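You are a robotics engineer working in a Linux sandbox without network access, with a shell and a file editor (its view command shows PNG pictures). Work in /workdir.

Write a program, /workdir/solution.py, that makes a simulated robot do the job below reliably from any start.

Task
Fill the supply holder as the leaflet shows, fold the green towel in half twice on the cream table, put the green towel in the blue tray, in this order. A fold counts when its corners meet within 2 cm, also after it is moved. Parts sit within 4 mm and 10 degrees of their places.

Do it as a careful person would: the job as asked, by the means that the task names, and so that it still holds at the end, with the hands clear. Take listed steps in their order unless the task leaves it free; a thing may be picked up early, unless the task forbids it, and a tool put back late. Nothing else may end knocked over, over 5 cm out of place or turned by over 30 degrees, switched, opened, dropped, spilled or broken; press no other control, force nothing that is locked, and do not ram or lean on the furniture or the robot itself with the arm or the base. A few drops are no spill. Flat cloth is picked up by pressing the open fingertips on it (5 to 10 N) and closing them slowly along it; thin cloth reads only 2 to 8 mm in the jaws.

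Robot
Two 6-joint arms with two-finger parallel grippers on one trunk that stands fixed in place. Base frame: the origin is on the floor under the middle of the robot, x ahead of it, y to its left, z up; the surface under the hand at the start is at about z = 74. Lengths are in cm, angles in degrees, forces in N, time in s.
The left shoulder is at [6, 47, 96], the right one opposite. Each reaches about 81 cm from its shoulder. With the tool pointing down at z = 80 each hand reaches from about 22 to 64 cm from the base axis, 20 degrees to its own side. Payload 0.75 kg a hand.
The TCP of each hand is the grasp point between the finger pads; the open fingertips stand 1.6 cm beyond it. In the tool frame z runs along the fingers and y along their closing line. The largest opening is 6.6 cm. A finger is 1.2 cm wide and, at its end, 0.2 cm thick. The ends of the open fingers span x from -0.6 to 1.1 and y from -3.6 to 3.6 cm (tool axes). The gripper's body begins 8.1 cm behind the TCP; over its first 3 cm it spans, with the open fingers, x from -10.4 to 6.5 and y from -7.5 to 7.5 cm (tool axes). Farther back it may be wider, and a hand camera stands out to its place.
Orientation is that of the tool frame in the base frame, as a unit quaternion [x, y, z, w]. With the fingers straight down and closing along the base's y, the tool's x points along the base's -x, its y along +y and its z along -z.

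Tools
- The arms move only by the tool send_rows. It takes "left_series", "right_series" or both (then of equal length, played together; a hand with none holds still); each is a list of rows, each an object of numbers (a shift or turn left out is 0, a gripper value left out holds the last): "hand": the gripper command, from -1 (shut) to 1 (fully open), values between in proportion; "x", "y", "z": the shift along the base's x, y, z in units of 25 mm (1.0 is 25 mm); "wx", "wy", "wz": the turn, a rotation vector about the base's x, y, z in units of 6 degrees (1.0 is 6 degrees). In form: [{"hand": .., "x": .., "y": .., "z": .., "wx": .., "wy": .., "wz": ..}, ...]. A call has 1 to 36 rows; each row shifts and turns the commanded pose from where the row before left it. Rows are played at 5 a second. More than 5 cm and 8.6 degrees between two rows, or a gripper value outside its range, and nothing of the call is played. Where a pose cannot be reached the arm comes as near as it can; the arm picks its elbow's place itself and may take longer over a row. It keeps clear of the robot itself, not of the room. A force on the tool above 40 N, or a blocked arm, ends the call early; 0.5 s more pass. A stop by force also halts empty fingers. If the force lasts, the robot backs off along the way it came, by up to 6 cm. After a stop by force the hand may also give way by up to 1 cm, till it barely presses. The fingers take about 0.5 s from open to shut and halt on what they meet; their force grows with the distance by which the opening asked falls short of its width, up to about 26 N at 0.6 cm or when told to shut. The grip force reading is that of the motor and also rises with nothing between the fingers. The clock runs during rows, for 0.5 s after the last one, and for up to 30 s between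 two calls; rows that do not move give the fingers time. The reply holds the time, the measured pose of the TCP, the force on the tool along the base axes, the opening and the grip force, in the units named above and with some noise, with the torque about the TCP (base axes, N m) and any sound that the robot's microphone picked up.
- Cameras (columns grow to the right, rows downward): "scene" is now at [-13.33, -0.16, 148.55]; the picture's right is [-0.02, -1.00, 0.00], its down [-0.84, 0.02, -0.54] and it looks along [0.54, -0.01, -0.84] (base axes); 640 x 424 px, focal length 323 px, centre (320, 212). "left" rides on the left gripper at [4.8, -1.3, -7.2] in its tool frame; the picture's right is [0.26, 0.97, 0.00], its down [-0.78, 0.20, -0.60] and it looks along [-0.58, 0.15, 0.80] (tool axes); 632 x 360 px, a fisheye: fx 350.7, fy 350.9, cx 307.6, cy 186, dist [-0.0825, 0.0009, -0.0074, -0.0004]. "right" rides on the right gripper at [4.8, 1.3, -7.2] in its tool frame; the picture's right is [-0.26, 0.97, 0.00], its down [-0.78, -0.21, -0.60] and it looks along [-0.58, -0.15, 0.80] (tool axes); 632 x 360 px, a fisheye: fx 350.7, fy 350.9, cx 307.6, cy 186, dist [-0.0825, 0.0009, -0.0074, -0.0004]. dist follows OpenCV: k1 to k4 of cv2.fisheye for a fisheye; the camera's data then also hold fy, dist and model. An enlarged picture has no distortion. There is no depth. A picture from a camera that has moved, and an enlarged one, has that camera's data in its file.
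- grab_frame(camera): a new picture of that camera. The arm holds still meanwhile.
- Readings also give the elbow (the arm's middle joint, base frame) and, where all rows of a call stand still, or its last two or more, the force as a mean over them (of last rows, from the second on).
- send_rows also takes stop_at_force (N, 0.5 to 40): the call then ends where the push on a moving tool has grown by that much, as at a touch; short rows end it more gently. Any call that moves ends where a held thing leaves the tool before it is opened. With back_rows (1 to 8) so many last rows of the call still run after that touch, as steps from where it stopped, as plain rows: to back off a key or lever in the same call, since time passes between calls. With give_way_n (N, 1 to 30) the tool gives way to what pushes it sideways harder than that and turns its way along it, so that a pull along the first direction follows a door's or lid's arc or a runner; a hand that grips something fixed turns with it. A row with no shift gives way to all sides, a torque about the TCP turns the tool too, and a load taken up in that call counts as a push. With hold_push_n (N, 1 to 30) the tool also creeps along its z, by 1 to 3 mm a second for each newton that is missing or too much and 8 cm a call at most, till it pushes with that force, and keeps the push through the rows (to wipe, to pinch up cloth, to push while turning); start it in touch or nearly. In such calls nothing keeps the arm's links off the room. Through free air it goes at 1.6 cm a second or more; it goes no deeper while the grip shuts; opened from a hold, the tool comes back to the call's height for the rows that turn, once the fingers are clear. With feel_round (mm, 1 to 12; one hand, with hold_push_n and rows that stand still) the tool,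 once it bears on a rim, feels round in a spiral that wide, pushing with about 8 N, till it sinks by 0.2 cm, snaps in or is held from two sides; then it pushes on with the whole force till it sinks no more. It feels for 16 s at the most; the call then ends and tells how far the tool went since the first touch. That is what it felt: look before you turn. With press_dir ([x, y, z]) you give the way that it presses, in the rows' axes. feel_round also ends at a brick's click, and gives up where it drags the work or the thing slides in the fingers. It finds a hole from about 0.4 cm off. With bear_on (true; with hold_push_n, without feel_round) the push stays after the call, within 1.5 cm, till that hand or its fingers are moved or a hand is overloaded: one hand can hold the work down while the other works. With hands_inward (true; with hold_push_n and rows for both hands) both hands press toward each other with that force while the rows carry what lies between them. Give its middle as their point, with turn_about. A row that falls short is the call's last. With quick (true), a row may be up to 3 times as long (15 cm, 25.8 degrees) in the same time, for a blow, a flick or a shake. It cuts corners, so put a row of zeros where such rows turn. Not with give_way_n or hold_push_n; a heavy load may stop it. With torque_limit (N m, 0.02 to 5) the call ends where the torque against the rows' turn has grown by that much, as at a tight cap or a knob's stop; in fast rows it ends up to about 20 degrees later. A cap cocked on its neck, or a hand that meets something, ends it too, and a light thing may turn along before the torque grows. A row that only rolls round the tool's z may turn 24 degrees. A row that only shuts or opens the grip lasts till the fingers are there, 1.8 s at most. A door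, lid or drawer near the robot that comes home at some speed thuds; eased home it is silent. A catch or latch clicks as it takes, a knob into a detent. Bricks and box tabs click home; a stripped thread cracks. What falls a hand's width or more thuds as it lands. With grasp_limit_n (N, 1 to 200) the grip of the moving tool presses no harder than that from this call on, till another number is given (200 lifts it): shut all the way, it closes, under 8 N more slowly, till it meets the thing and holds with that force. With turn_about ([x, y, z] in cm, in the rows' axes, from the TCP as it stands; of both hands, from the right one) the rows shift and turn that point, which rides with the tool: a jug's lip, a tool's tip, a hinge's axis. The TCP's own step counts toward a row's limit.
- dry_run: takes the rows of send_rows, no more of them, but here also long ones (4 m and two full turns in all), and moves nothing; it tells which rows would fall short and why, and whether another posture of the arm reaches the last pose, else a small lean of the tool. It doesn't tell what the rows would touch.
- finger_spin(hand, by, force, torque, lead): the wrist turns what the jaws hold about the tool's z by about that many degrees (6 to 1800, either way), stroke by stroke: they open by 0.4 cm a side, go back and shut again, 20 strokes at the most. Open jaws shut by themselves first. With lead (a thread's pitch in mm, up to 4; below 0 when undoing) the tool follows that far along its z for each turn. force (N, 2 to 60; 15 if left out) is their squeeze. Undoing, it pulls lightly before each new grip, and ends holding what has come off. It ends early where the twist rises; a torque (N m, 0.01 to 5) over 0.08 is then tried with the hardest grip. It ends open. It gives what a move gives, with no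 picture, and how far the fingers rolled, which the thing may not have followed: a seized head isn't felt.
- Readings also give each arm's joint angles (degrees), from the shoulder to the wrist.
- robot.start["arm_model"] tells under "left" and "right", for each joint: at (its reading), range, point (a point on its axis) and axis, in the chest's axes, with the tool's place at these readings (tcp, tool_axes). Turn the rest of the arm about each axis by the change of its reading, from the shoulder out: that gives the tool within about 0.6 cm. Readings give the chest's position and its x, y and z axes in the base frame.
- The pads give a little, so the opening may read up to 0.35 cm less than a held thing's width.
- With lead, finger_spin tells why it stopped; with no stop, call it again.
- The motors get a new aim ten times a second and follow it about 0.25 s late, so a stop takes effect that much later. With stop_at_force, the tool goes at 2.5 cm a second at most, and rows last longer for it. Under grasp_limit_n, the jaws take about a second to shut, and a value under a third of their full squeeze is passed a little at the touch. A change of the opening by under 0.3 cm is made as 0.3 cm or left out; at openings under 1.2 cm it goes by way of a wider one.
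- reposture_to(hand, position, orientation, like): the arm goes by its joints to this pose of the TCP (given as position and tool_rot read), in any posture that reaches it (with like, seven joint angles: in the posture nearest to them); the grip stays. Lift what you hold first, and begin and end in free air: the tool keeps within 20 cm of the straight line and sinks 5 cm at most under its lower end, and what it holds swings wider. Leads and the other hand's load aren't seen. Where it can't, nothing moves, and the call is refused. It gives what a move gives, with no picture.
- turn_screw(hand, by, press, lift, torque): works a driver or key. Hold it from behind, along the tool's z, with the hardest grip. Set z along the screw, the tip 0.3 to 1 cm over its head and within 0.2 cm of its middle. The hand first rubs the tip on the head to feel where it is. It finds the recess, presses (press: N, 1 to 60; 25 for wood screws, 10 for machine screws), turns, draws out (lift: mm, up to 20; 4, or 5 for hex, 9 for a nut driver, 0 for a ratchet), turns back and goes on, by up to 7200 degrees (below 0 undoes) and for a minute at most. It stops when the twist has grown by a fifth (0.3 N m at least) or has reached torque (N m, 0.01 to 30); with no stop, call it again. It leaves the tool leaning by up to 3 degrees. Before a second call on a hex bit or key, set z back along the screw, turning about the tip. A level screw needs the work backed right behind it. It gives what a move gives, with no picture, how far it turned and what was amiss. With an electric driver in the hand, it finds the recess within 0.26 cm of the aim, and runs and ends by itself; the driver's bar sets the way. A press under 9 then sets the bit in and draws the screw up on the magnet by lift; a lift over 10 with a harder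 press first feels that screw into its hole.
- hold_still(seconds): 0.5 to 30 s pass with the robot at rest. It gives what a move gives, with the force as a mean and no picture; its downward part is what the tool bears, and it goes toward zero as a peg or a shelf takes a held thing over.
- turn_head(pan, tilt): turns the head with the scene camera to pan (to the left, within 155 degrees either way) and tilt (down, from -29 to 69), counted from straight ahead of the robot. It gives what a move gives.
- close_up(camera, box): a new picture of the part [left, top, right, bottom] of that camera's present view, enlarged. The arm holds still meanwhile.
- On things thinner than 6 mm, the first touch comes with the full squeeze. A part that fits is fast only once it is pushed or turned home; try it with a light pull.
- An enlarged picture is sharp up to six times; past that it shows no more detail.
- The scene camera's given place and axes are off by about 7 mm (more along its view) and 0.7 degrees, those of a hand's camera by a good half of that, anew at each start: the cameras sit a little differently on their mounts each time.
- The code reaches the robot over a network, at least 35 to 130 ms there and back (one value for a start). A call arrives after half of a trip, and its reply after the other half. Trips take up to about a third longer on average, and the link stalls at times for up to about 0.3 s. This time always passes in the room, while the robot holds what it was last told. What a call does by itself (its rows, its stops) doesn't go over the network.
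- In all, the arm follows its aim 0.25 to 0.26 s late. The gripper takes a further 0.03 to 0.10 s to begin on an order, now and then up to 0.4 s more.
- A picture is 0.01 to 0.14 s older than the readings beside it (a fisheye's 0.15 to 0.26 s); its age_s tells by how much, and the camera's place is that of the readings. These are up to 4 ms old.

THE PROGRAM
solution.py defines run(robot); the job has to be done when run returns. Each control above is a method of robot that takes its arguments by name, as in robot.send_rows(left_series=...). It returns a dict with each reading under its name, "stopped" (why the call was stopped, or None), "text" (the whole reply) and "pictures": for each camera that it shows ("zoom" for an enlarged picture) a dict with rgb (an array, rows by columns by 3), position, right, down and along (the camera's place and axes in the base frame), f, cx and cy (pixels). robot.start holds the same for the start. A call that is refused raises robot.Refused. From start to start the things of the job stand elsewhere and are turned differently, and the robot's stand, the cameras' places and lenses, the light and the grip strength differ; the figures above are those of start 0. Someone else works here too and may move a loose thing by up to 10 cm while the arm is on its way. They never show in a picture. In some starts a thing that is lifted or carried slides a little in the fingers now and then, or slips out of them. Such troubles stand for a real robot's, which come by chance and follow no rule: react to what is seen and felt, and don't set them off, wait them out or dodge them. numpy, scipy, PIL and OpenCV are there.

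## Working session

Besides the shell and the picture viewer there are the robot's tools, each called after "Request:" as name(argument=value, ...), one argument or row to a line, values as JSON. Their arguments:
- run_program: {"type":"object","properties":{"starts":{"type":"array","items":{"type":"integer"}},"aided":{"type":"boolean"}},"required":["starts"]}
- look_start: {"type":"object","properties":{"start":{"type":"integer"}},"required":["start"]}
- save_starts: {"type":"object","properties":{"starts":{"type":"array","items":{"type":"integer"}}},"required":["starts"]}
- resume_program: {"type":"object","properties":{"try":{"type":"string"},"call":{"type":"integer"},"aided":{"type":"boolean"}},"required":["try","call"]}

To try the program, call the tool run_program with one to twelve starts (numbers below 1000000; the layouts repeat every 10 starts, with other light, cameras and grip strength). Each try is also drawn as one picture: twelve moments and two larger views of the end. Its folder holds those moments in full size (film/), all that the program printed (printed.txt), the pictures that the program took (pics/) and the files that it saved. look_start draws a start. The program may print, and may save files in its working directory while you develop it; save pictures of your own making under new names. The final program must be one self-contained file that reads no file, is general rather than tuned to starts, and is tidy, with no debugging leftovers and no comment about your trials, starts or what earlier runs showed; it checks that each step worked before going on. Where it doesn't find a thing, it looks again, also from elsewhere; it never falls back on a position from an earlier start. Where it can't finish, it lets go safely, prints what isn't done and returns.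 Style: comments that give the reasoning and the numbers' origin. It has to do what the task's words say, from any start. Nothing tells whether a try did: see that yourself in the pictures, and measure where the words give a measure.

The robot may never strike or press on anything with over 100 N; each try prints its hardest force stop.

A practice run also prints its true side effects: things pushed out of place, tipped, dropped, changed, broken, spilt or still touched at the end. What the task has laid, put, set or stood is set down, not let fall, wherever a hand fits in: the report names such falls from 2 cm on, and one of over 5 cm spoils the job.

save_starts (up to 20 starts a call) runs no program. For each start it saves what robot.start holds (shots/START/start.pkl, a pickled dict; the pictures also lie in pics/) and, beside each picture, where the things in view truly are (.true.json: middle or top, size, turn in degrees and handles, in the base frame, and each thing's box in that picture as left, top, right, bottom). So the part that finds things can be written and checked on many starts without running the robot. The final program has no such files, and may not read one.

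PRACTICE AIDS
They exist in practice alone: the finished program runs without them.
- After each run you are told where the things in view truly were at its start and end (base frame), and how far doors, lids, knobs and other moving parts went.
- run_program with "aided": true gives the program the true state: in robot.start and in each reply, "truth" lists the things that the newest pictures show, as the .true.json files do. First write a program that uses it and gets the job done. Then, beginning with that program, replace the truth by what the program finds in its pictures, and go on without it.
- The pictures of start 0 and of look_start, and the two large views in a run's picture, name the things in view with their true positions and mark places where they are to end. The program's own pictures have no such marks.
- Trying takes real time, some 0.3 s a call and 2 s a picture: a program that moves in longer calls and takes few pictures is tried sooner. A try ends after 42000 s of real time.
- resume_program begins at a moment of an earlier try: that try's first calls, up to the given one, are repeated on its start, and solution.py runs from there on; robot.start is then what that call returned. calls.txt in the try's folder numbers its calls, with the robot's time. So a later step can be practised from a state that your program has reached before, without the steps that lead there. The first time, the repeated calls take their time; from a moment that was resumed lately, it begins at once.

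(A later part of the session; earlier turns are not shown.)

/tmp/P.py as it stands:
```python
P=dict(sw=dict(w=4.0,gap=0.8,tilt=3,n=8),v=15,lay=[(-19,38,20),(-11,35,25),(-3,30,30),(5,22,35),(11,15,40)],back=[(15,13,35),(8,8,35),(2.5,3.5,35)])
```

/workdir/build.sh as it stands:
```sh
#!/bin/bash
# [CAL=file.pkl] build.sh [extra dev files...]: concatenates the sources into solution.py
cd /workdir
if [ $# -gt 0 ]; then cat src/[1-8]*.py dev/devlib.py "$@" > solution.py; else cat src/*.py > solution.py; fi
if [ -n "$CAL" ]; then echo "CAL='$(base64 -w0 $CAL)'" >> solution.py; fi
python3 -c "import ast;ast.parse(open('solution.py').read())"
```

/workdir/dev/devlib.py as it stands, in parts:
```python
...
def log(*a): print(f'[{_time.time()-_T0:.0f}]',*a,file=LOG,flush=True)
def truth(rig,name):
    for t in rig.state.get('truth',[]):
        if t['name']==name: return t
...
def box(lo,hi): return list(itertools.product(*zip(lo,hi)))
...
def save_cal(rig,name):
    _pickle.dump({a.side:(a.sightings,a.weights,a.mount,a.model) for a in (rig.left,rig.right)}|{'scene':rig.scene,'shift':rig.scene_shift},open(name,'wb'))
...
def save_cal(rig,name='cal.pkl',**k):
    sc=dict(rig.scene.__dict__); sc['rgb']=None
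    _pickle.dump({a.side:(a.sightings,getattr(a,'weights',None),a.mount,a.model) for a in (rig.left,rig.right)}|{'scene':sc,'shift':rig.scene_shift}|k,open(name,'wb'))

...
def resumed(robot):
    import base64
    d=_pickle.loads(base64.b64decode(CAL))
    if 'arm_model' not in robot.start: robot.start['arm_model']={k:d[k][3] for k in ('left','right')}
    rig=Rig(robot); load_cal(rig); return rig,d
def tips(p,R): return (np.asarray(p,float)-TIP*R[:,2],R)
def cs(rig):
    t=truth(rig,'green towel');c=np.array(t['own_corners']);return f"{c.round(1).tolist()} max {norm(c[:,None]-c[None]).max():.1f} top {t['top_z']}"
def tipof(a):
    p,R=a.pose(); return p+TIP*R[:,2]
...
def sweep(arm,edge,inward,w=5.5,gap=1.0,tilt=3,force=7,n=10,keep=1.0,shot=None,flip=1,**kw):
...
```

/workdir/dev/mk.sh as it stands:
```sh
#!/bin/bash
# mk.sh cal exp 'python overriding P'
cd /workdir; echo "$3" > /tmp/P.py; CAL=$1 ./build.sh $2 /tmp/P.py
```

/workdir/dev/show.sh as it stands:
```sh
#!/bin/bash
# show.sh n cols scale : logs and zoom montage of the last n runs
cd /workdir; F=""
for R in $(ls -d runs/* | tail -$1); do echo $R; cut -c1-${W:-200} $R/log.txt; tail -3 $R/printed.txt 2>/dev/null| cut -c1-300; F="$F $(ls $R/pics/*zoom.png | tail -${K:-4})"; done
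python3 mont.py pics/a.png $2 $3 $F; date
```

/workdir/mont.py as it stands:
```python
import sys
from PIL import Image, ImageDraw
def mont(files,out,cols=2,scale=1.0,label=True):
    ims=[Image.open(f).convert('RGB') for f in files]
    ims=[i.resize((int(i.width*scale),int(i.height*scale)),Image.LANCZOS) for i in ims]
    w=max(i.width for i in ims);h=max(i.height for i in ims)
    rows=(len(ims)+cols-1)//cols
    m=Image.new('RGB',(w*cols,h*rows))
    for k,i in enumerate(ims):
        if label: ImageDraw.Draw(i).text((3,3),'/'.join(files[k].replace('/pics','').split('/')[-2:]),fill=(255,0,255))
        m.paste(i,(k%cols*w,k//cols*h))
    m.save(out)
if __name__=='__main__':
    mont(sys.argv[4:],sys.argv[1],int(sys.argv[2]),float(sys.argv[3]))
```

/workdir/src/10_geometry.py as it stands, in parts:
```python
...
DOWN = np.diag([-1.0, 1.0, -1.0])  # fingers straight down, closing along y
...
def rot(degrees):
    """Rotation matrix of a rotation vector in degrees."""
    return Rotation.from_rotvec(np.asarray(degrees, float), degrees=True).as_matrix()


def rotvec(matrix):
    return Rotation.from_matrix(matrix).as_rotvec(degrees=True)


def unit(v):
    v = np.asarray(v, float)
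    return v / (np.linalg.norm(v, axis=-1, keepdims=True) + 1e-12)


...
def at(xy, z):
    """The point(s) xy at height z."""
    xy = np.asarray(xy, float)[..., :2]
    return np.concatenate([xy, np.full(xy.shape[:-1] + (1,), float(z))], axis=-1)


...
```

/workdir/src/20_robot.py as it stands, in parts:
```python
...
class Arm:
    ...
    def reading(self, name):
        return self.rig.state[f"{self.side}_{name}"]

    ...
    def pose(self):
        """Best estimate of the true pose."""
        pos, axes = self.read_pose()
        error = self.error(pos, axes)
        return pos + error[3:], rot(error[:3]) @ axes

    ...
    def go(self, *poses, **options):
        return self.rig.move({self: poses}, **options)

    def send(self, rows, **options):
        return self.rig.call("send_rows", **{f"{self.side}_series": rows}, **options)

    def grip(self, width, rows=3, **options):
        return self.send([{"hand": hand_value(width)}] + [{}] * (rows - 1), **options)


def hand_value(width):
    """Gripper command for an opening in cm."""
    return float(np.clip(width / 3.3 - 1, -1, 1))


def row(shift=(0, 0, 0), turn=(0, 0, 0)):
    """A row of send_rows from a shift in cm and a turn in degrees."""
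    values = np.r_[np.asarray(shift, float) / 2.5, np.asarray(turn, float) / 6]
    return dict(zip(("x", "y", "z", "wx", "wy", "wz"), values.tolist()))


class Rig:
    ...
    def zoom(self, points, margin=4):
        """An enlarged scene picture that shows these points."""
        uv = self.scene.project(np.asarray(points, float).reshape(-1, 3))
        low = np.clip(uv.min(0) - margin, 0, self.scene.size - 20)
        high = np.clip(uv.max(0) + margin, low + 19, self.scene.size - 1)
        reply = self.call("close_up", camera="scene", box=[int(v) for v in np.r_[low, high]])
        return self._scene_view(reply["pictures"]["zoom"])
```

Request:
resume_program(
  try="runs/009_start1",
  call=42,
  aided=true,
)

```text
start 1: the program ran to its end; ended at 101 s after 16 calls; force stops 0; side effects: none; picture: runs/012_start1/film.png
truly, at the start (base frame, cm): green wire spool middle [42.2, 47.9, 75.5], turned -106.0 degrees; red wire spool middle [43.5, 39.5, 75.5], turned 169.0 degrees; black wire spool middle [41.1, 29.8, 75.5], turned 156.0 degrees; glue bottle middle [32.7, 34.9, 77.9], turned -107.0 degrees; blue fuse jar middle [29.2, 43.0, 76.1], turned 176.0 degrees; yellow grease pot middle [32.2, 53.2, 75.6], turned 138.0 degrees; green towel middle [50.4, 0.6, 74.1], its own corners [[35.0, 20.6, 74.1], [37.2, -19.4, 74.1], [64.9, -19.0, 74.1], [62.7, 21.1, 74.1]], 100% lying open; cream table top [60.0, 1.5, 74.0], turned -90.0 degrees; towel tray top [45.0, -33.0, 74.4], turned -90.0 degrees; blue tray middle [45.0, -33.0, 75.7], turned -90.0 degrees
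truly, at the end (base frame, cm): green wire spool middle [42.2, 47.9, 75.5], turned -106.0 degrees; red wire spool middle [43.5, 39.5, 75.5], turned 169.0 degrees; black wire spool middle [41.1, 29.8, 75.5], turned 156.0 degrees; glue bottle middle [32.7, 34.9, 77.9], turned -107.0 degrees; blue fuse jar middle [29.2, 43.0, 76.1], turned 176.0 degrees; yellow grease pot middle [32.2, 53.2, 75.6], turned 138.0 degrees; green towel middle [37.1, -6.0, 75.4], its own corners [[41.1, -16.8, 74.1], [28.2, -0.5, 74.2], [38.6, -12.8, 75.4], [45.6, -16.1, 74.1]], 29% lying open; cream table top [60.0, 1.5, 74.0], turned -90.0 degrees; towel tray top [45.0, -33.0, 74.4], turned -90.0 degrees; blue tray middle [45.0, -33.0, 75.7], turned -90.0 degrees
```

```bash
cd /workdir; K=6 W=250 dev/show.sh 1 3 0.7
```

```text
runs/012_start1
[1] {'sw': {'w': 4.0, 'gap': 0.8, 'tilt': 3, 'n': 8}, 'v': 15, 'lay': [(-19, 38, 20), (-11, 35, 25), (-3, 30, 30), (5, 22, 35), (11, 15, 40)], 'back': [(15, 13, 35), (8, 8, 35), (2.5, 3.5, 35)]}
[19] down [-0.1   0.21  0.25] right t=83.2 p=[ 38.14 -19.58  75.94] w=[ 3.31 -0.13  0.21] F=[-1.6, -2.3, 15.3] width=4.02 gf=0.4 [-0.26, 0.1, -0.05]
[35] shut [-0.17  1.91  0.38] right t=86.1 p=[ 38.08 -17.88  76.07] w=[3.22 0.19 0.06] F=[-2.6, -3.6, 6.0] width=0.18 gf=31.9
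[37] pinched [[44.5, 20.0, 74.1], [44.8, -18.2, 74.1], [42.3, -20.3, 74.1], [45.3, 18.4, 74.3]] max 40.4 top 76.0
[72] None
[73] hang [[41.9, -15.1, 74.1], [33.5, -19.0, 94.8], [39.6, -25.5, 113.6], [43.1, -22.3, 74.1]] max 40.9 top 113.8 0.18
[100] None
[102] half laid [[41.8, -15.7, 74.1], [29.5, 1.6, 74.1], [39.2, 5.7, 87.6], [45.5, -16.1, 74.1]] max 26.4 top 88.7
[102] 0.18 [37.99 10.07 88.52]
[121] None
[123] laid [[41.8, -15.7, 74.1], [28.3, -0.3, 74.3], [37.8, -10.8, 75.9], [45.5, -16.1, 74.1]] max 23.4 top 79.1
[123] 0.18 [ 36.95 -12.5   78.83]
[134] open [[41.3, -16.6, 74.1], [28.2, -0.5, 74.2], [38.6, -12.8, 75.4], [45.6, -16.1, 74.1]] max 23.4 top 78.1
[145] end [[41.1, -16.8, 74.1], [28.2, -0.5, 74.2], [38.6, -12.8, 75.4], [45.6, -16.1, 74.1]] max 23.4 top 78.0
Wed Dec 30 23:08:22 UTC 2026
```

View /workdir/pics/a.png

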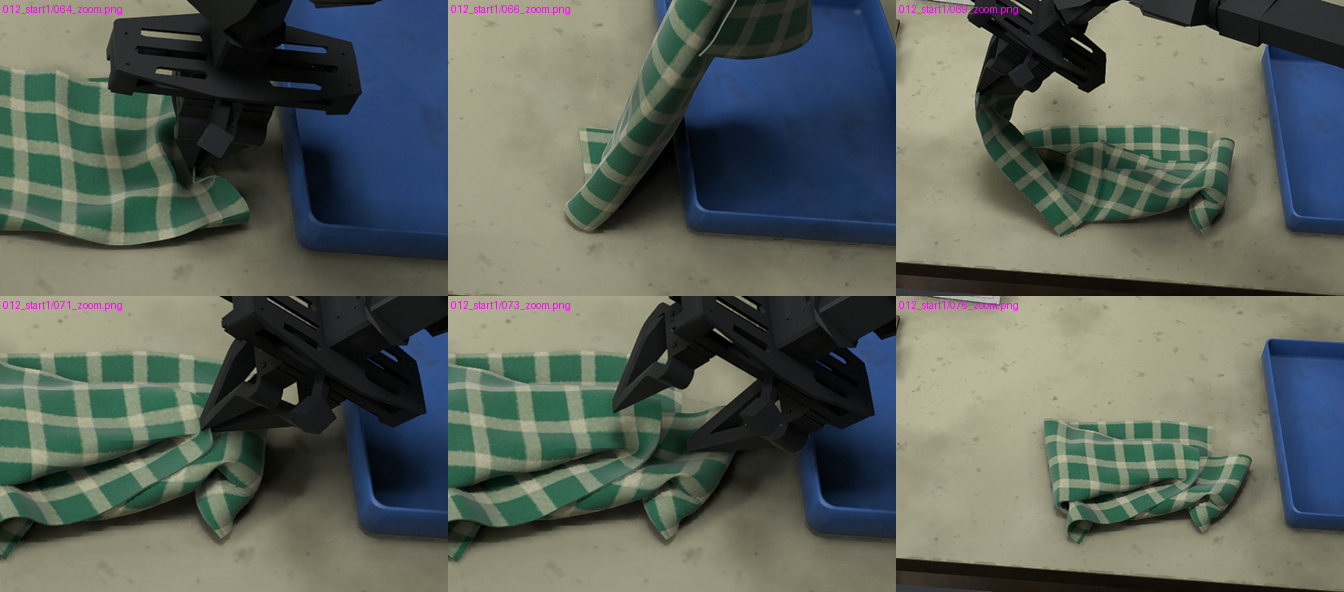

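```bash
cd /workdir
cat > dev/exp8.py <<'E'
def run(robot):
    rig,d=resumed(robot); OFF=np.array([-0.2,-1.0,0])
    shot=lambda s:(rig.zoom(box([28,-28,74],[50,8,88])),log(s,cs(rig)))
    own=lambda:np.array(truth(rig,'green towel')['own_corners'])+OFF
    R=rig.right; log(P); C=own()
    l=(C[0]+C[3])/2;r=(C[1]+C[2])/2; u=unit(at(l-r,0)); ex=np.array([u[1],-u[0],0])
    E=r-6.5*ex; E[1]=min(C[1][1],C[2][1])
    R0=sweep(R,E,u,**P['sw']); shot('pinched')
    if R.width<0.25: return
    x=E[0]
    T=lambda y,z,l=0:tips([x,y,74+z],rot([l,0,0])@DOWN)
    log(R.go(*[T(*p) for p in P['drag']],speed=12)); shot('dragged'); log(R.width,tipof(R))
    C=own(); ye=(C[0][1]+C[3][1])/2; x=(C[0][0]+C[3][0])/2-6.5
    log(R.go(*[T(ye+a,b,c) for a,b,c in P['over']],speed=12)); shot('laid'); log(R.width,tipof(R)-OFF)
    R.grip(6.6,rows=3); shot('open'); p,Rr=R.pose()
    R.go((p+[0,4,5],Rr),(p+[0,2,12],DOWN),([32,-38,98],DOWN),speed=22)
    shot('end'); save_cal(rig)
E
dev/mk.sh runs/009_start1/cal.pkl dev/exp8.py "P=dict(sw=dict(w=6.4,gap=0.8,tilt=3,n=10),drag=[(-17,6,0),(-24,13,10)],over=[(-19,15,0),(-13,12,-10),(-8,5,-20)])"
```

```text
(no output)
```

Request:
resume_program(
  try="runs/009_start1",
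  call=42,
  aided=true,
)

```text
start 1: the program ran to its end; ended at 95 s after 14 calls; force stops 0; side effects: none; picture: runs/013_start1/film.png
truly, at the start (base frame, cm): green wire spool middle [42.2, 47.9, 75.5], turned -106.0 degrees; red wire spool middle [43.5, 39.5, 75.5], turned 169.0 degrees; black wire spool middle [41.1, 29.8, 75.5], turned 156.0 degrees; glue bottle middle [32.7, 34.9, 77.9], turned -107.0 degrees; blue fuse jar middle [29.2, 43.0, 76.1], turned 176.0 degrees; yellow grease pot middle [32.2, 53.2, 75.6], turned 138.0 degrees; green towel middle [50.4, 0.6, 74.1], its own corners [[35.0, 20.6, 74.1], [37.2, -19.4, 74.1], [64.9, -19.0, 74.1], [62.7, 21.1, 74.1]], 100% lying open; cream table top [60.0, 1.5, 74.0], turned -90.0 degrees; towel tray top [45.0, -33.0, 74.4], turned -90.0 degrees; blue tray middle [45.0, -33.0, 75.7], turned -90.0 degrees
truly, at the end (base frame, cm): green wire spool middle [42.2, 47.9, 75.5], turned -106.0 degrees; red wire spool middle [43.5, 39.5, 75.5], turned 169.0 degrees; black wire spool middle [41.1, 29.8, 75.5], turned 156.0 degrees; glue bottle middle [32.7, 34.9, 77.9], turned -107.0 degrees; blue fuse jar middle [29.2, 43.0, 76.1], turned 176.0 degrees; yellow grease pot middle [32.2, 53.2, 75.6], turned 138.0 degrees; green towel middle [37.6, -3.2, 74.7], its own corners [[43.8, 10.0, 74.1], [40.7, 1.5, 74.5], [41.1, 5.5, 74.3], [44.5, 8.6, 74.3]], 30% lying open; cream table top [60.0, 1.5, 74.0], turned -90.0 degrees; towel tray top [45.0, -33.0, 74.4], turned -90.0 degrees; blue tray middle [45.0, -33.0, 75.7], turned -90.0 degrees
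```

```bash
cd /workdir; K=5 W=250 dev/show.sh 1 3 0.7
```

```text
runs/013_start1
[0] {'sw': {'w': 6.4, 'gap': 0.8, 'tilt': 3, 'n': 10}, 'drag': [(-17, 6, 0), (-24, 13, 10)], 'over': [(-19, 15, 0), (-13, 12, -10), (-8, 5, -20)]}
[16] down [-0.17  0.18  0.33] right t=83.2 p=[ 38.06 -18.42  76.03] w=[ 3.56 -0.37  0.43] F=[-2.3, -2.4, 15.3] width=6.43 gf=1.3 [-0.58, 0.14, -0.09]
[31] shut [0.16 2.7  0.33] right t=86.1 p=[ 38.39 -15.89  76.03] w=[ 3.37 -0.3   0.03] F=[-3.0, -6.0, 10.1] width=0.34 gf=4.5
[33] pinched [[44.5, 21.0, 74.1], [42.7, -17.3, 74.4], [41.8, -18.3, 76.9], [45.1, 19.8, 74.3]] max 39.5 top 76.9
[49] None
[50] dragged [[43.8, 10.0, 74.1], [42.2, -25.4, 84.4], [42.6, -25.4, 87.4], [44.5, 8.6, 74.3]] max 37.8 top 88.2
[50] 0.22 [ 37.88 -23.08  86.02]
[78] None
[80] laid [[43.8, 10.0, 74.1], [42.5, -4.2, 82.0], [43.2, -3.6, 83.7], [44.5, 8.6, 74.3]] max 16.7 top 86.7
[80] 0.22 [37.6  -1.77 82.41]
[98] open [[43.8, 10.0, 74.1], [40.7, 1.5, 74.5], [41.1, 5.5, 74.3], [44.5, 8.6, 74.3]] max 9.1 top 78.6
[102] end [[43.8, 10.0, 74.1], [40.7, 1.5, 74.5], [41.1, 5.5, 74.3], [44.5, 8.6, 74.3]] max 9.1 top 78.6
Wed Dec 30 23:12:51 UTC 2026
```

View /workdir/pics/a.png

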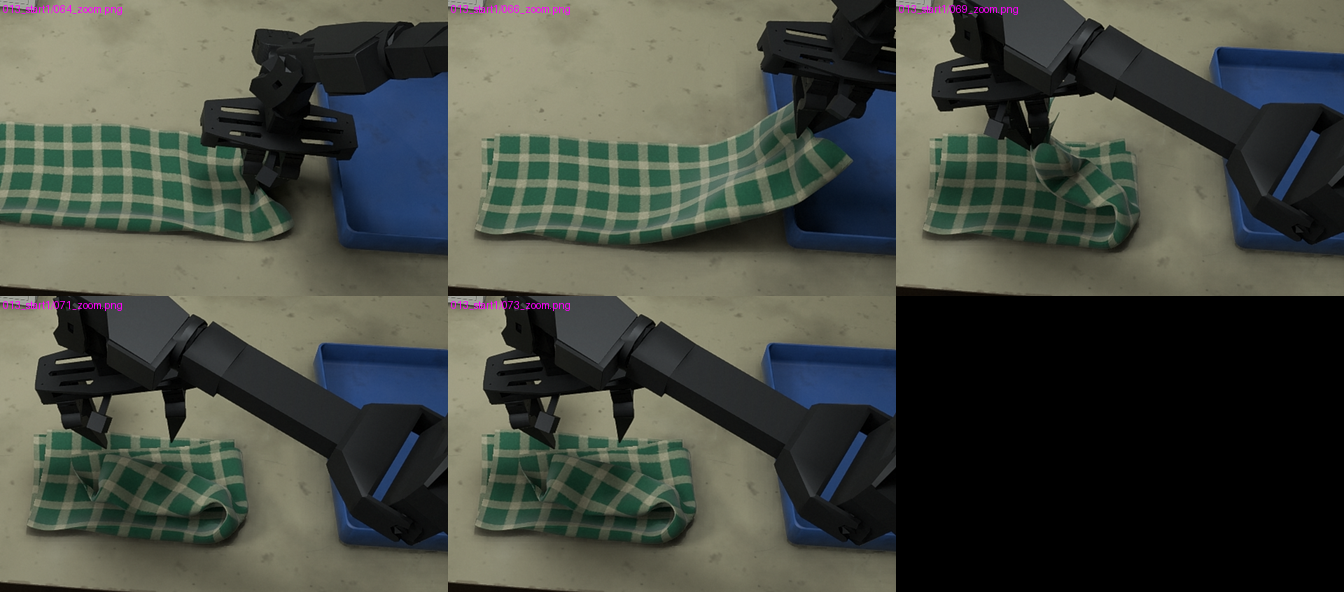

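```bash
cd /workdir
cat >> dev/devlib.py <<'E'
def lv(arm):
    F=np.array(arm.reading('force'));T=np.array(arm.reading('ft_torque'));p,R=arm.pose()
    return f"tip {tipof(arm)} w {rotvec(R@DOWN.T)} Fz {F[2]} lever {100*(T@R[:,0])/max(F[2],1):.1f}"
def cpinch(arm,G,R,w=6.5,n=12,force=7,level=False):
    G=at(G,74.1)
    arm.go(tips(G+[0,0,5],R),opening=w,speed=20)
    arm.go(tips(G+[0,0,1.5],R),speed=8); arm.go(tips(G+[0,0,1.0],R))
    opt=dict(hold_push_n=force,press_dir=[0,0,-1])
    arm.send([{}]*6,bear_on=True,**opt); log('down',lv(arm))
    if level:
        arm.send([{}]*6,give_way_n=level,**opt); log('level',lv(arm))
    arm.send([{'hand':hand_value(x)} for x in np.linspace(w,0,n+1)[1:]]+[{}],**opt); log('shut',tipof(arm)-G,arm.width)
E
cat > dev/exp9.py <<'E'
def run(robot):
    rig,d=resumed(robot); OFF=np.array([-0.2,-1.0,0])
    shot=lambda s:(rig.zoom(box([28,-24,74],[50,16,88])),log(s,cs(rig)))
    own=lambda:np.array(truth(rig,'green towel')['own_corners'])+OFF
    R=rig.right; log(P); C=own()
    l=(C[0]+C[3])/2;r=(C[1]+C[2])/2; u=unit(at(l-r,0)); ex=np.array([u[1],-u[0],0])
    G=(l+r)/2-P['ix']*ex; log(G)
    R.go((G+[-3,-8,16],DOWN),speed=22)
    cpinch(R,G,DOWN,**P['cp']); shot('pinched')
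    x=G[0]
    T=lambda y,z,l=0:tips([x,y,74+z],rot([l,0,0])@DOWN)
    log(R.go(T(G[1],10),speed=12)); shot('up'); log(R.width)
    log(R.go(T(G[1],21,15),T(12,22,35),speed=15)); shot('hang'); log(R.width,tipof(R))
    log(R.go(*[T(*p) for p in P['lay']],speed=15)); shot('laid'); log(R.width,tipof(R)-OFF)
    R.grip(4,rows=3); p,Rr=R.pose()
    R.go((p+[0,-3,4],Rr),([32,-38,98],DOWN),speed=22)
    shot('end'); save_cal(rig)
E
dev/mk.sh runs/009_start1/cal.pkl dev/exp9.py "P=dict(ix=8.5,cp=dict(level=3),lay=[(9,18,35),(2,15,30),(-5,10,30),(-11,5,35),(-16,2.5,40)])"
```

```text
(no output)
```

Request:
resume_program(
  try="runs/009_start1",
  call=42,
  aided=true,
)

```text
start 1: the program ran to its end; ended at 107 s after 17 calls; force stops 0; side effects: none; picture: runs/014_start1/film.png
truly, at the start (base frame, cm): green wire spool middle [42.2, 47.9, 75.5], turned -106.0 degrees; red wire spool middle [43.5, 39.5, 75.5], turned 169.0 degrees; black wire spool middle [41.1, 29.8, 75.5], turned 156.0 degrees; glue bottle middle [32.7, 34.9, 77.9], turned -107.0 degrees; blue fuse jar middle [29.2, 43.0, 76.1], turned 176.0 degrees; yellow grease pot middle [32.2, 53.2, 75.6], turned 138.0 degrees; green towel middle [50.4, 0.6, 74.1], its own corners [[35.0, 20.6, 74.1], [37.2, -19.4, 74.1], [64.9, -19.0, 74.1], [62.7, 21.1, 74.1]], 100% lying open; cream table top [60.0, 1.5, 74.0], turned -90.0 degrees; towel tray top [45.0, -33.0, 74.4], turned -90.0 degrees; blue tray middle [45.0, -33.0, 75.7], turned -90.0 degrees
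truly, at the end (base frame, cm): green wire spool middle [42.2, 47.9, 75.5], turned -106.0 degrees; red wire spool middle [43.5, 39.5, 75.5], turned 169.0 degrees; black wire spool middle [41.1, 29.8, 75.5], turned 156.0 degrees; glue bottle middle [32.7, 34.9, 77.9], turned -107.0 degrees; blue fuse jar middle [29.2, 43.0, 76.1], turned 176.0 degrees; yellow grease pot middle [32.2, 53.2, 75.6], turned 138.0 degrees; green towel middle [35.4, -6.7, 74.8], its own corners [[32.7, 5.7, 74.1], [34.5, 5.1, 74.1], [43.6, 2.7, 74.1], [37.9, 3.0, 74.2]], 33% lying open; cream table top [60.0, 1.5, 74.0], turned -90.0 degrees; towel tray top [45.0, -33.0, 74.4], turned -90.0 degrees; blue tray middle [45.0, -33.0, 75.7], turned -90.0 degrees
```

```bash
cd /workdir; K=5 W=250 dev/show.sh 1 3 0.7
```

```text
runs/014_start1
[0] {'ix': 8.5, 'cp': {'level': 3}, 'lay': [(9, 18, 35), (2, 15, 30), (-5, 10, 30), (-11, 5, 35), (-16, 2.5, 40)]}
[0] [36.18 -0.28 74.17]
[27] down tip [36.26  0.14 74.54] w [ 0.76 -0.33 -0.18] Fz 10.9 lever 3.6
[40] level tip [36.24  0.11 74.53] w [ 0.31 -0.45 -0.19] Fz 7.3 lever 0.1
[146] shut [0.11 0.6  0.42] 0.88
[148] pinched [[43.4, 20.0, 74.1], [44.1, -16.4, 74.1], [44.2, -17.3, 74.2], [44.0, 18.6, 74.3]] max 37.3 top 76.9
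[164] None
[166] up [[41.0, 16.8, 74.1], [44.3, -14.3, 74.1], [44.6, -15.1, 74.2], [41.7, 15.1, 74.2]] max 32.1 top 83.1
[166] 0.83
[194] None
[196] hang [[35.9, 15.1, 74.8], [38.4, 13.8, 75.3], [43.8, 11.7, 77.6], [40.8, 16.9, 79.0]] max 9.0 top 98.1
[196] 0.86 [37.   12.24 96.96]
[233] None
[236] laid [[32.6, 5.7, 74.1], [34.5, 5.0, 74.1], [43.6, 2.7, 74.1], [38.0, 3.1, 74.2]] max 11.4 top 79.9
[236] 0.86 [ 35.94 -14.65  78.04]
[264] end [[32.7, 5.7, 74.1], [34.5, 5.1, 74.1], [43.6, 2.7, 74.1], [37.9, 3.0, 74.2]] max 11.3 top 77.1
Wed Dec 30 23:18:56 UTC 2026
```

View /workdir/pics/a.png

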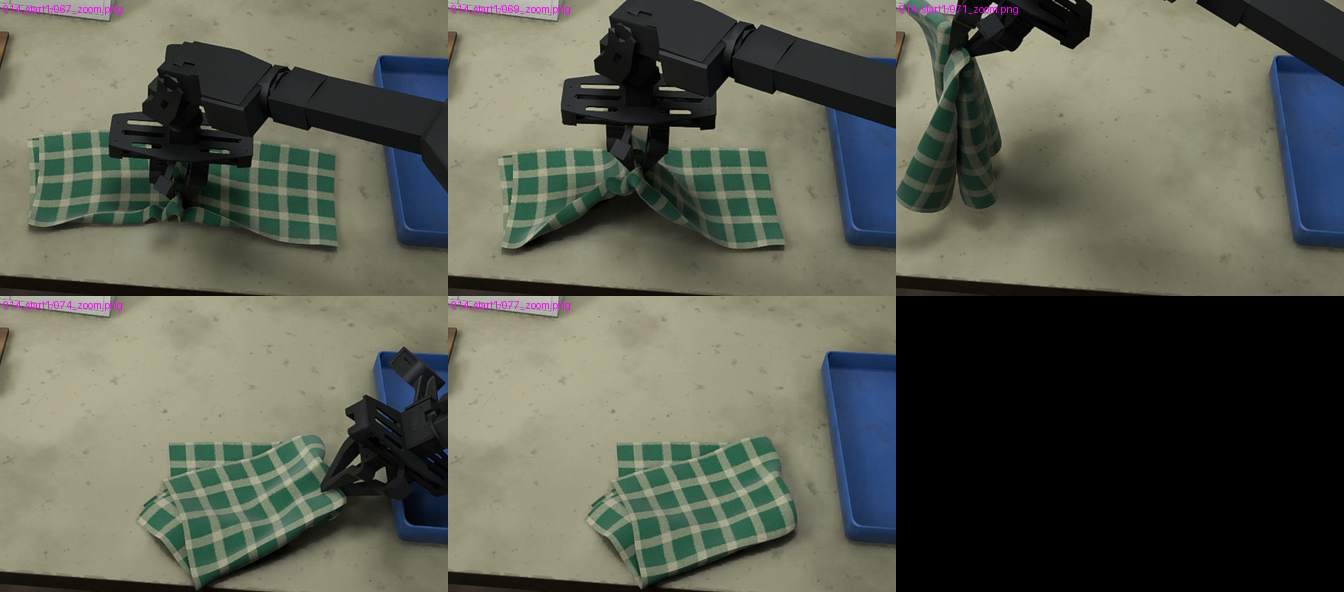

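```bash
cd /workdir
cat > dev/exp7.py <<'E'
def run(robot):
    rig,d=resumed(robot); OFF=np.array([-0.2,-1.0,0])
    shot=lambda s:(rig.zoom(box([28,-22,74],[50,18,84])),log(s,cs(rig)))
    own=lambda:np.array(truth(rig,'green towel')['own_corners'])+OFF
    R=rig.right; log(P); C=own()
    l=(C[0]+C[3])/2;r=(C[1]+C[2])/2; u=unit(at(l-r,0)); ex=np.array([u[1],-u[0],0])
    E=r-6.5*ex; E[1]=min(C[1][1],C[2][1])
    near=lambda s:(rig.zoom(box(E-[8,6,0],E+[8,10,5])),log(s,cs(rig)))
    R0=sweep(R,E,u,**P['sw']); near('pinched')
    if R.width<0.25: return
    x=E[0]
    T=lambda y,z,l=0:tips([x,y,74+z],rot([l,0,0])@DOWN)
    log(R.go(T(-15,8),T(-10,28,15),T(-15,41,20),T(-22,40,20),speed=18)); rig.zoom(box([28,-30,74],[45,-12,85])); log('hang',cs(rig),R.width,tipof(R))
    log(R.go(*[T(*p) for p in P['lay']],speed=P['v'])); shot('half laid'); log(R.width,tipof(R))
    C=own(); ye=(C[0][1]+C[3][1])/2; x=(C[0][0]+C[3][0])/2-6.5
    log(R.go(*[T(ye+a,b,c) for a,b,c in P['back']],speed=12)); E=np.array([x,ye,74]); near('laid'); log(R.width,tipof(R)-OFF)
    R.grip(6.6,rows=3); near('open'); p,Rr=R.pose()
    R.go((p+[0,-4,4],Rr),([32,-38,98],DOWN),speed=22)
    shot('end'); save_cal(rig)
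E
dev/mk.sh runs/009_start1/cal.pkl dev/exp7.py "P=dict(sw=dict(w=6.0,gap=0.8,tilt=2,n=10),v=15,lay=[(-14,36.5,25),(-4,33,30),(4,29,35),(9,22,40),(11,16,40)],back=[(13,13,40),(7,8,45),(2.0,4.5,50)])"
```

```text
(no output)
```

Request:
resume_program(
  try="runs/009_start1",
  call=42,
  aided=true,
)

```text
start 1: the program ran to its end; ended at 102 s after 16 calls; force stops 0; side effects: none; picture: runs/015_start1/film.png
truly, at the start (base frame, cm): green wire spool middle [42.2, 47.9, 75.5], turned -106.0 degrees; red wire spool middle [43.5, 39.5, 75.5], turned 169.0 degrees; black wire spool middle [41.1, 29.8, 75.5], turned 156.0 degrees; glue bottle middle [32.7, 34.9, 77.9], turned -107.0 degrees; blue fuse jar middle [29.2, 43.0, 76.1], turned 176.0 degrees; yellow grease pot middle [32.2, 53.2, 75.6], turned 138.0 degrees; green towel middle [50.4, 0.6, 74.1], its own corners [[35.0, 20.6, 74.1], [37.2, -19.4, 74.1], [64.9, -19.0, 74.1], [62.7, 21.1, 74.1]], 100% lying open; cream table top [60.0, 1.5, 74.0], turned -90.0 degrees; towel tray top [45.0, -33.0, 74.4], turned -90.0 degrees; blue tray middle [45.0, -33.0, 75.7], turned -90.0 degrees
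truly, at the end (base frame, cm): green wire spool middle [42.2, 47.9, 75.5], turned -106.0 degrees; red wire spool middle [43.5, 39.5, 75.5], turned 169.0 degrees; black wire spool middle [41.1, 29.8, 75.5], turned 156.0 degrees; glue bottle middle [32.7, 34.9, 77.9], turned -107.0 degrees; blue fuse jar middle [29.2, 43.0, 76.1], turned 176.0 degrees; yellow grease pot middle [32.2, 53.2, 75.6], turned 138.0 degrees; green towel middle [37.0, -0.2, 74.9], its own corners [[41.3, -10.4, 74.1], [40.1, -10.9, 74.1], [40.3, -12.9, 74.1], [43.7, -7.5, 74.1]], 31% lying open; cream table top [60.0, 1.5, 74.0], turned -90.0 degrees; towel tray top [45.0, -33.0, 74.4], turned -90.0 degrees; blue tray middle [45.0, -33.0, 75.7], turned -90.0 degrees
```

```bash
cd /workdir; K=6 W=250 dev/show.sh 1 3 0.7
```

```text
runs/015_start1
[0] {'sw': {'w': 6.0, 'gap': 0.8, 'tilt': 2, 'n': 10}, 'v': 15, 'lay': [(-14, 36.5, 25), (-4, 33, 30), (4, 29, 35), (9, 22, 40), (11, 16, 40)], 'back': [(13, 13, 40), (7, 8, 45), (2.0, 4.5, 50)]}
[22] down [-0.14  0.04  0.25] right t=83.4 p=[ 38.1  -18.72  75.94] w=[ 2.3  -0.03  0.3 ] F=[-3.1, -2.5, 14.7] width=6.05 gf=0.9 [-0.48, 0.04, -0.1]
[45] shut [0.15 2.45 0.31] right t=86.2 p=[ 38.39 -16.31  76.01] w=[ 2.22 -0.07  0.03] F=[-3.6, -6.4, 9.2] width=0.46 gf=7.8
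[48] pinched [[44.5, 20.6, 74.1], [43.2, -18.7, 74.5], [43.3, -19.5, 75.4], [45.1, 19.4, 74.3]] max 40.1 top 76.7
[76] None
[77] hang [[43.6, -21.8, 75.5], [42.6, -23.4, 111.9], [42.6, -24.1, 111.4], [43.9, -21.2, 77.4]] max 36.4 top 115.2 0.38 [ 38.24 -20.9  112.96]
[105] None
[107] half laid [[41.1, -10.4, 74.1], [42.1, 7.9, 87.6], [42.1, 7.4, 86.9], [43.6, -7.5, 74.1]] max 22.8 top 91.4
[107] 0.37 [38.18 10.18 89.92]
[127] None
[128] laid [[41.1, -10.3, 74.1], [38.8, -9.5, 76.4], [38.5, -9.8, 75.5], [43.6, -7.5, 74.1]] max 5.8 top 80.4
[128] 0.37 [35.59 -6.32 79.31]
[138] open [[41.2, -10.4, 74.1], [39.3, -10.5, 74.1], [39.1, -12.4, 74.1], [43.6, -7.5, 74.1]] max 6.7 top 78.1
[150] end [[41.3, -10.4, 74.1], [40.1, -10.9, 74.1], [40.3, -12.9, 74.1], [43.7, -7.5, 74.1]] max 6.4 top 76.9
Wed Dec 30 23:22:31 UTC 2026
```

View /workdir/pics/a.png

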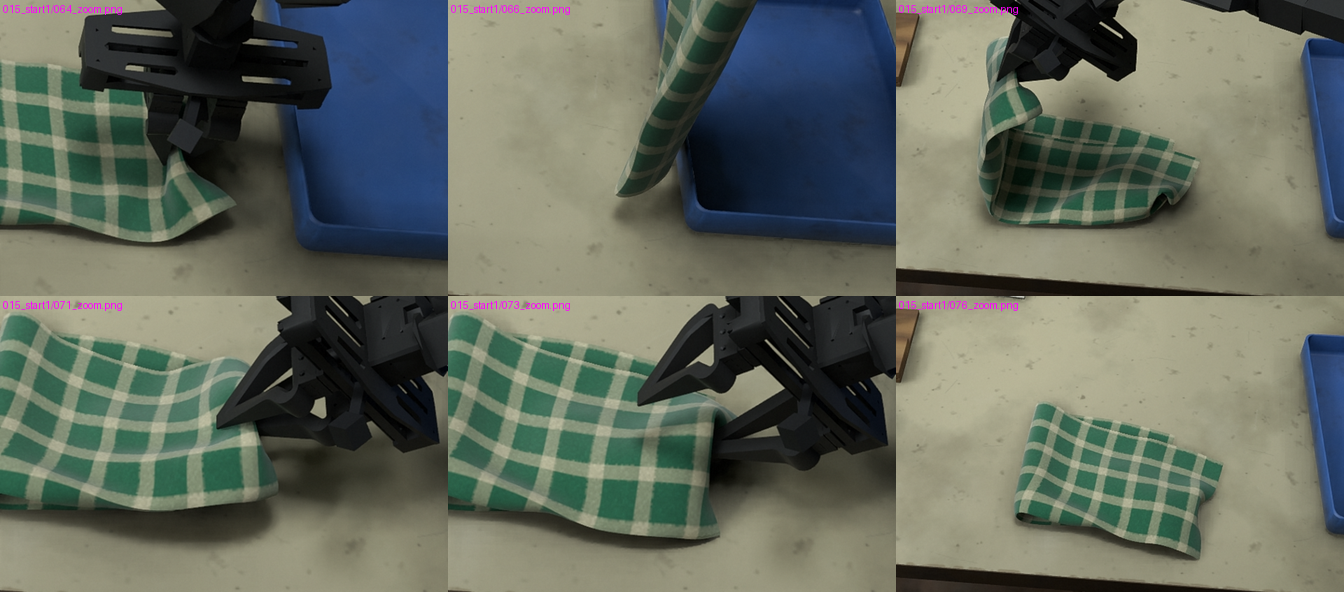

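```bash
cd /workdir
cat > dev/exp10.py <<'E'
def run(robot):
    rig,d=resumed(robot); OFF=np.array([-0.2,-1.0,0])
    shot=lambda s:(rig.zoom(box([28,-28,74],[50,8,88])),log(s,cs(rig)))
    near=lambda s:(rig.zoom(box([30,-36,74],[46,-16,80])),log(s,cs(rig)))
    own=lambda:np.array(truth(rig,'green towel')['own_corners'])+OFF
    R=rig.right; log(P); C=own()
    l=(C[0]+C[3])/2;r=(C[1]+C[2])/2; u=unit(at(l-r,0)); ex=np.array([u[1],-u[0],0])
    E=r-6.7*ex; E[1]=min(C[1][1],C[2][1])
    R0=sweep(R,E,u,**P['sw'])
    if R.width<0.25: return
    x=E[0]; wall=-23+OFF[1]
    T=lambda y,z,l=0:tips([x,y,74+z],rot([l,0,0])@DOWN)
    log(R.go(T(-17,6,15),T(wall-P['yr'],7.5,50),speed=12)); near('over rim'); log(R.width,tipof(R))
    R.grip(6.6,rows=3); near('open')
    C=own(); ye=(C[1][1]+C[2][1])/2+0.3; x=(C[1][0]+C[2][0])/2-6.7
    Rl=rot([50,0,0])@DOWN; w=5.0
    low=lambda y,z,w:tips(np.array([x,y,z])+w/2*Rl[:,1],Rl)
    R.go(low(ye-0.5,75.6,6.6),speed=8); R.go(low(ye+2.3,75.6,w),opening=w,speed=8); near('under'); log(tipof(R)-w/2*Rl[:,1],R.reading('force'))
    dp=low(ye+2.3,78.0,0)[0]-low(ye+2.3,75.6,w)[0]
    R.send([{'hand':hand_value(k),**row(dp/6)} for k in np.linspace(w,0,7)[1:]]+[{}]); near('shut'); log(R.width,tipof(R))
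    if R.width<0.03: return
    log(R.go(*[T(*p) for p in P['drag']],speed=12)); shot('dragged'); log(R.width,tipof(R))
    C=own(); ye=(C[0][1]+C[3][1])/2; x=(C[0][0]+C[3][0])/2-6.7
    log(R.go(*[T(ye+a,b,c) for a,b,c in P['over']],speed=12)); shot('laid'); log(R.width,tipof(R)-OFF)
    R.grip(6.6,rows=3); p,Rr=R.pose()
    R.go((p+[0,1,8],DOWN),([32,-38,98],DOWN),speed=22)
    shot('end'); save_cal(rig)
E
dev/mk.sh runs/009_start1/cal.pkl dev/exp10.py "P=dict(sw=dict(w=6.0,gap=0.8,tilt=2,n=10),yr=0.5,drag=[(-26,12,40),(-24,19,20)],over=[(-17,17,0),(-10,12,0),(-5,5,0)])"
```

```text
(no output)
```

Request:
resume_program(
  try="runs/009_start1",
  call=42,
  aided=true,
)

```text
start 1: the program ran to its end; ended at 105 s after 21 calls; force stops 0; side effects: none; picture: runs/016_start1/film.png
truly, at the start (base frame, cm): green wire spool middle [42.2, 47.9, 75.5], turned -106.0 degrees; red wire spool middle [43.5, 39.5, 75.5], turned 169.0 degrees; black wire spool middle [41.1, 29.8, 75.5], turned 156.0 degrees; glue bottle middle [32.7, 34.9, 77.9], turned -107.0 degrees; blue fuse jar middle [29.2, 43.0, 76.1], turned 176.0 degrees; yellow grease pot middle [32.2, 53.2, 75.6], turned 138.0 degrees; green towel middle [50.4, 0.6, 74.1], its own corners [[35.0, 20.6, 74.1], [37.2, -19.4, 74.1], [64.9, -19.0, 74.1], [62.7, 21.1, 74.1]], 100% lying open; cream table top [60.0, 1.5, 74.0], turned -90.0 degrees; towel tray top [45.0, -33.0, 74.4], turned -90.0 degrees; blue tray middle [45.0, -33.0, 75.7], turned -90.0 degrees
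truly, at the end (base frame, cm): green wire spool middle [42.2, 47.9, 75.5], turned -106.0 degrees; red wire spool middle [43.5, 39.5, 75.5], turned 169.0 degrees; black wire spool middle [41.1, 29.8, 75.5], turned 156.0 degrees; glue bottle middle [32.7, 34.9, 77.9], turned -107.0 degrees; blue fuse jar middle [29.2, 43.0, 76.1], turned 176.0 degrees; yellow grease pot middle [32.2, 53.2, 75.6], turned 138.0 degrees; green towel middle [38.7, -7.2, 74.7], its own corners [[44.5, 2.5, 74.1], [45.1, -5.0, 74.9], [45.3, -3.7, 75.2], [45.2, 1.1, 74.3]], 26% lying open; cream table top [60.0, 1.5, 74.0], turned -90.0 degrees; towel tray top [45.2, -33.6, 74.4], turned -89.0 degrees; blue tray middle [45.2, -33.6, 75.7], turned -89.0 degrees
```

```bash
cd /workdir; K=7 W=250 dev/show.sh 1 3 0.7
```

```text
runs/016_start1
[0] {'sw': {'w': 6.0, 'gap': 0.8, 'tilt': 2, 'n': 10}, 'yr': 0.5, 'drag': [(-26, 12, 40), (-24, 19, 20)], 'over': [(-17, 17, 0), (-10, 12, 0), (-5, 5, 0)]}
[18] down [-0.03  0.07  0.24] right t=83.2 p=[ 38.01 -18.69  75.94] w=[ 2.08 -0.14  0.31] F=[-3.1, -3.8, 15.5] width=6.03 gf=1.0 [-0.4, 0.04, -0.1]
[36] shut [0.11 2.46 0.32] right t=86.0 p=[ 38.15 -16.3   76.02] w=[ 2.12 -0.18 -0.31] F=[-2.8, -5.9, 9.8] width=0.45 gf=10.6
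[56] None
[57] over rim [[44.3, 11.9, 74.1], [42.7, -25.5, 79.0], [42.7, -25.7, 78.9], [45.0, 10.5, 74.3]] max 37.9 top 82.5
[57] 0.38 [ 37.78 -23.69  81.31]
[67] open [[44.3, 11.9, 74.1], [44.0, -25.9, 76.3], [43.0, -26.7, 76.3], [45.0, 10.6, 74.3]] max 38.7 top 79.4
[75] under [[44.3, 11.9, 74.1], [44.0, -25.9, 76.3], [43.0, -26.7, 76.3], [45.0, 10.6, 74.3]] max 38.7 top 79.4
[75] [ 36.19 -25.19  75.28] [-2.3, -1.7, 2.8]
[92] shut [[44.3, 11.9, 74.1], [42.6, -24.0, 74.8], [43.2, -27.7, 76.0], [45.0, 10.6, 74.3]] max 39.7 top 79.7
[92] 0.85 [ 36.19 -24.63  77.48]
[115] None
[117] dragged [[44.5, 2.8, 74.1], [39.6, -27.7, 88.6], [39.6, -29.3, 92.7], [45.2, 1.4, 74.3]] max 37.4 top 95.0
[117] 0.29 [ 36.59 -24.7   92.11]
[150] None
[152] laid [[44.5, 2.5, 74.1], [42.0, -6.4, 75.9], [43.4, -7.1, 81.9], [45.2, 1.1, 74.3]] max 12.4 top 82.3
[152] 0.29 [38.25 -3.2  79.55]
[172] end [[44.5, 2.5, 74.1], [45.1, -5.0, 74.9], [45.3, -3.7, 75.2], [45.2, 1.1, 74.3]] max 7.6 top 76.9
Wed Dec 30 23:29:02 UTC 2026
```

View /workdir/pics/a.png

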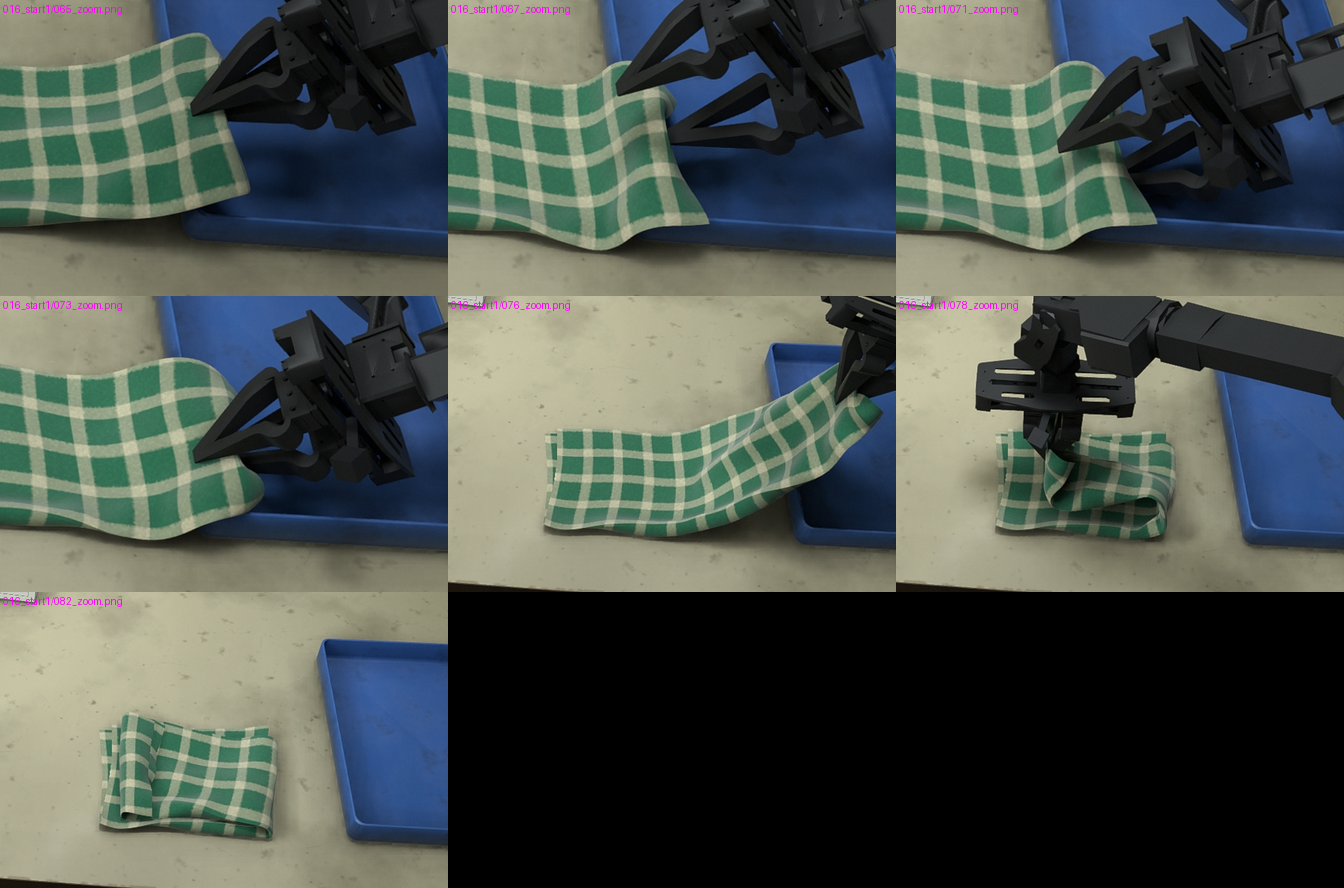

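```bash
cd /workdir
cat > dev/exp11.py <<'E'
def run(robot):
    rig,d=resumed(robot); OFF=np.array([-0.2,-1.0,0])
    shot=lambda s:(rig.zoom(box([28,-24,74],[50,6,84])),log(s,cs(rig)))
    own=lambda:np.array(truth(rig,'green towel')['own_corners'])+OFF
    R=rig.right; log(P); C=own()
    l=(C[0]+C[3])/2;r=(C[1]+C[2])/2; u=unit(at(l-r,0)); ex=np.array([u[1],-u[0],0])
    E=r-6.7*ex; E[1]=min(C[1][1],C[2][1])
    R0=sweep(R,E,u,**P['sw'])
    if R.width<0.25: return
    x=E[0]
    T=lambda y,z,l=0:tips([x,y,74+z],rot([l,0,0])@DOWN)
    log(R.go(*[T(*p) for p in P['drag']],speed=12)); shot('dragged'); log(R.width,tipof(R))
    C=own(); ye=(C[0][1]+C[3][1])/2; x=(C[0][0]+C[3][0])/2-6.7
    log(R.go(*[T(ye+a,b,c) for a,b,c in P['over']],speed=12)); shot('laid'); log(R.width,tipof(R)-OFF)
    R.grip(P['wo'],rows=2); shot('open'); p,Rr=R.pose()
    R.go((p+[0,P['push'],0],Rr),speed=10); shot('pushed'); log(tipof(R)-OFF); p,Rr=R.pose()
    R.go((p+[0,0,8],Rr),([32,-38,98],DOWN),speed=22)
    shot('end'); save_cal(rig)
E
dev/mk.sh runs/009_start1/cal.pkl dev/exp11.py "P=dict(sw=dict(w=6.0,gap=0.8,tilt=2,n=10),wo=2.5,push=8,drag=[(-17,6,10),(-23,12,20),(-25,19,15)],over=[(-19,17,0),(-12,11,0),(-7,2.5,0)])"
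```

```text
(no output)
```

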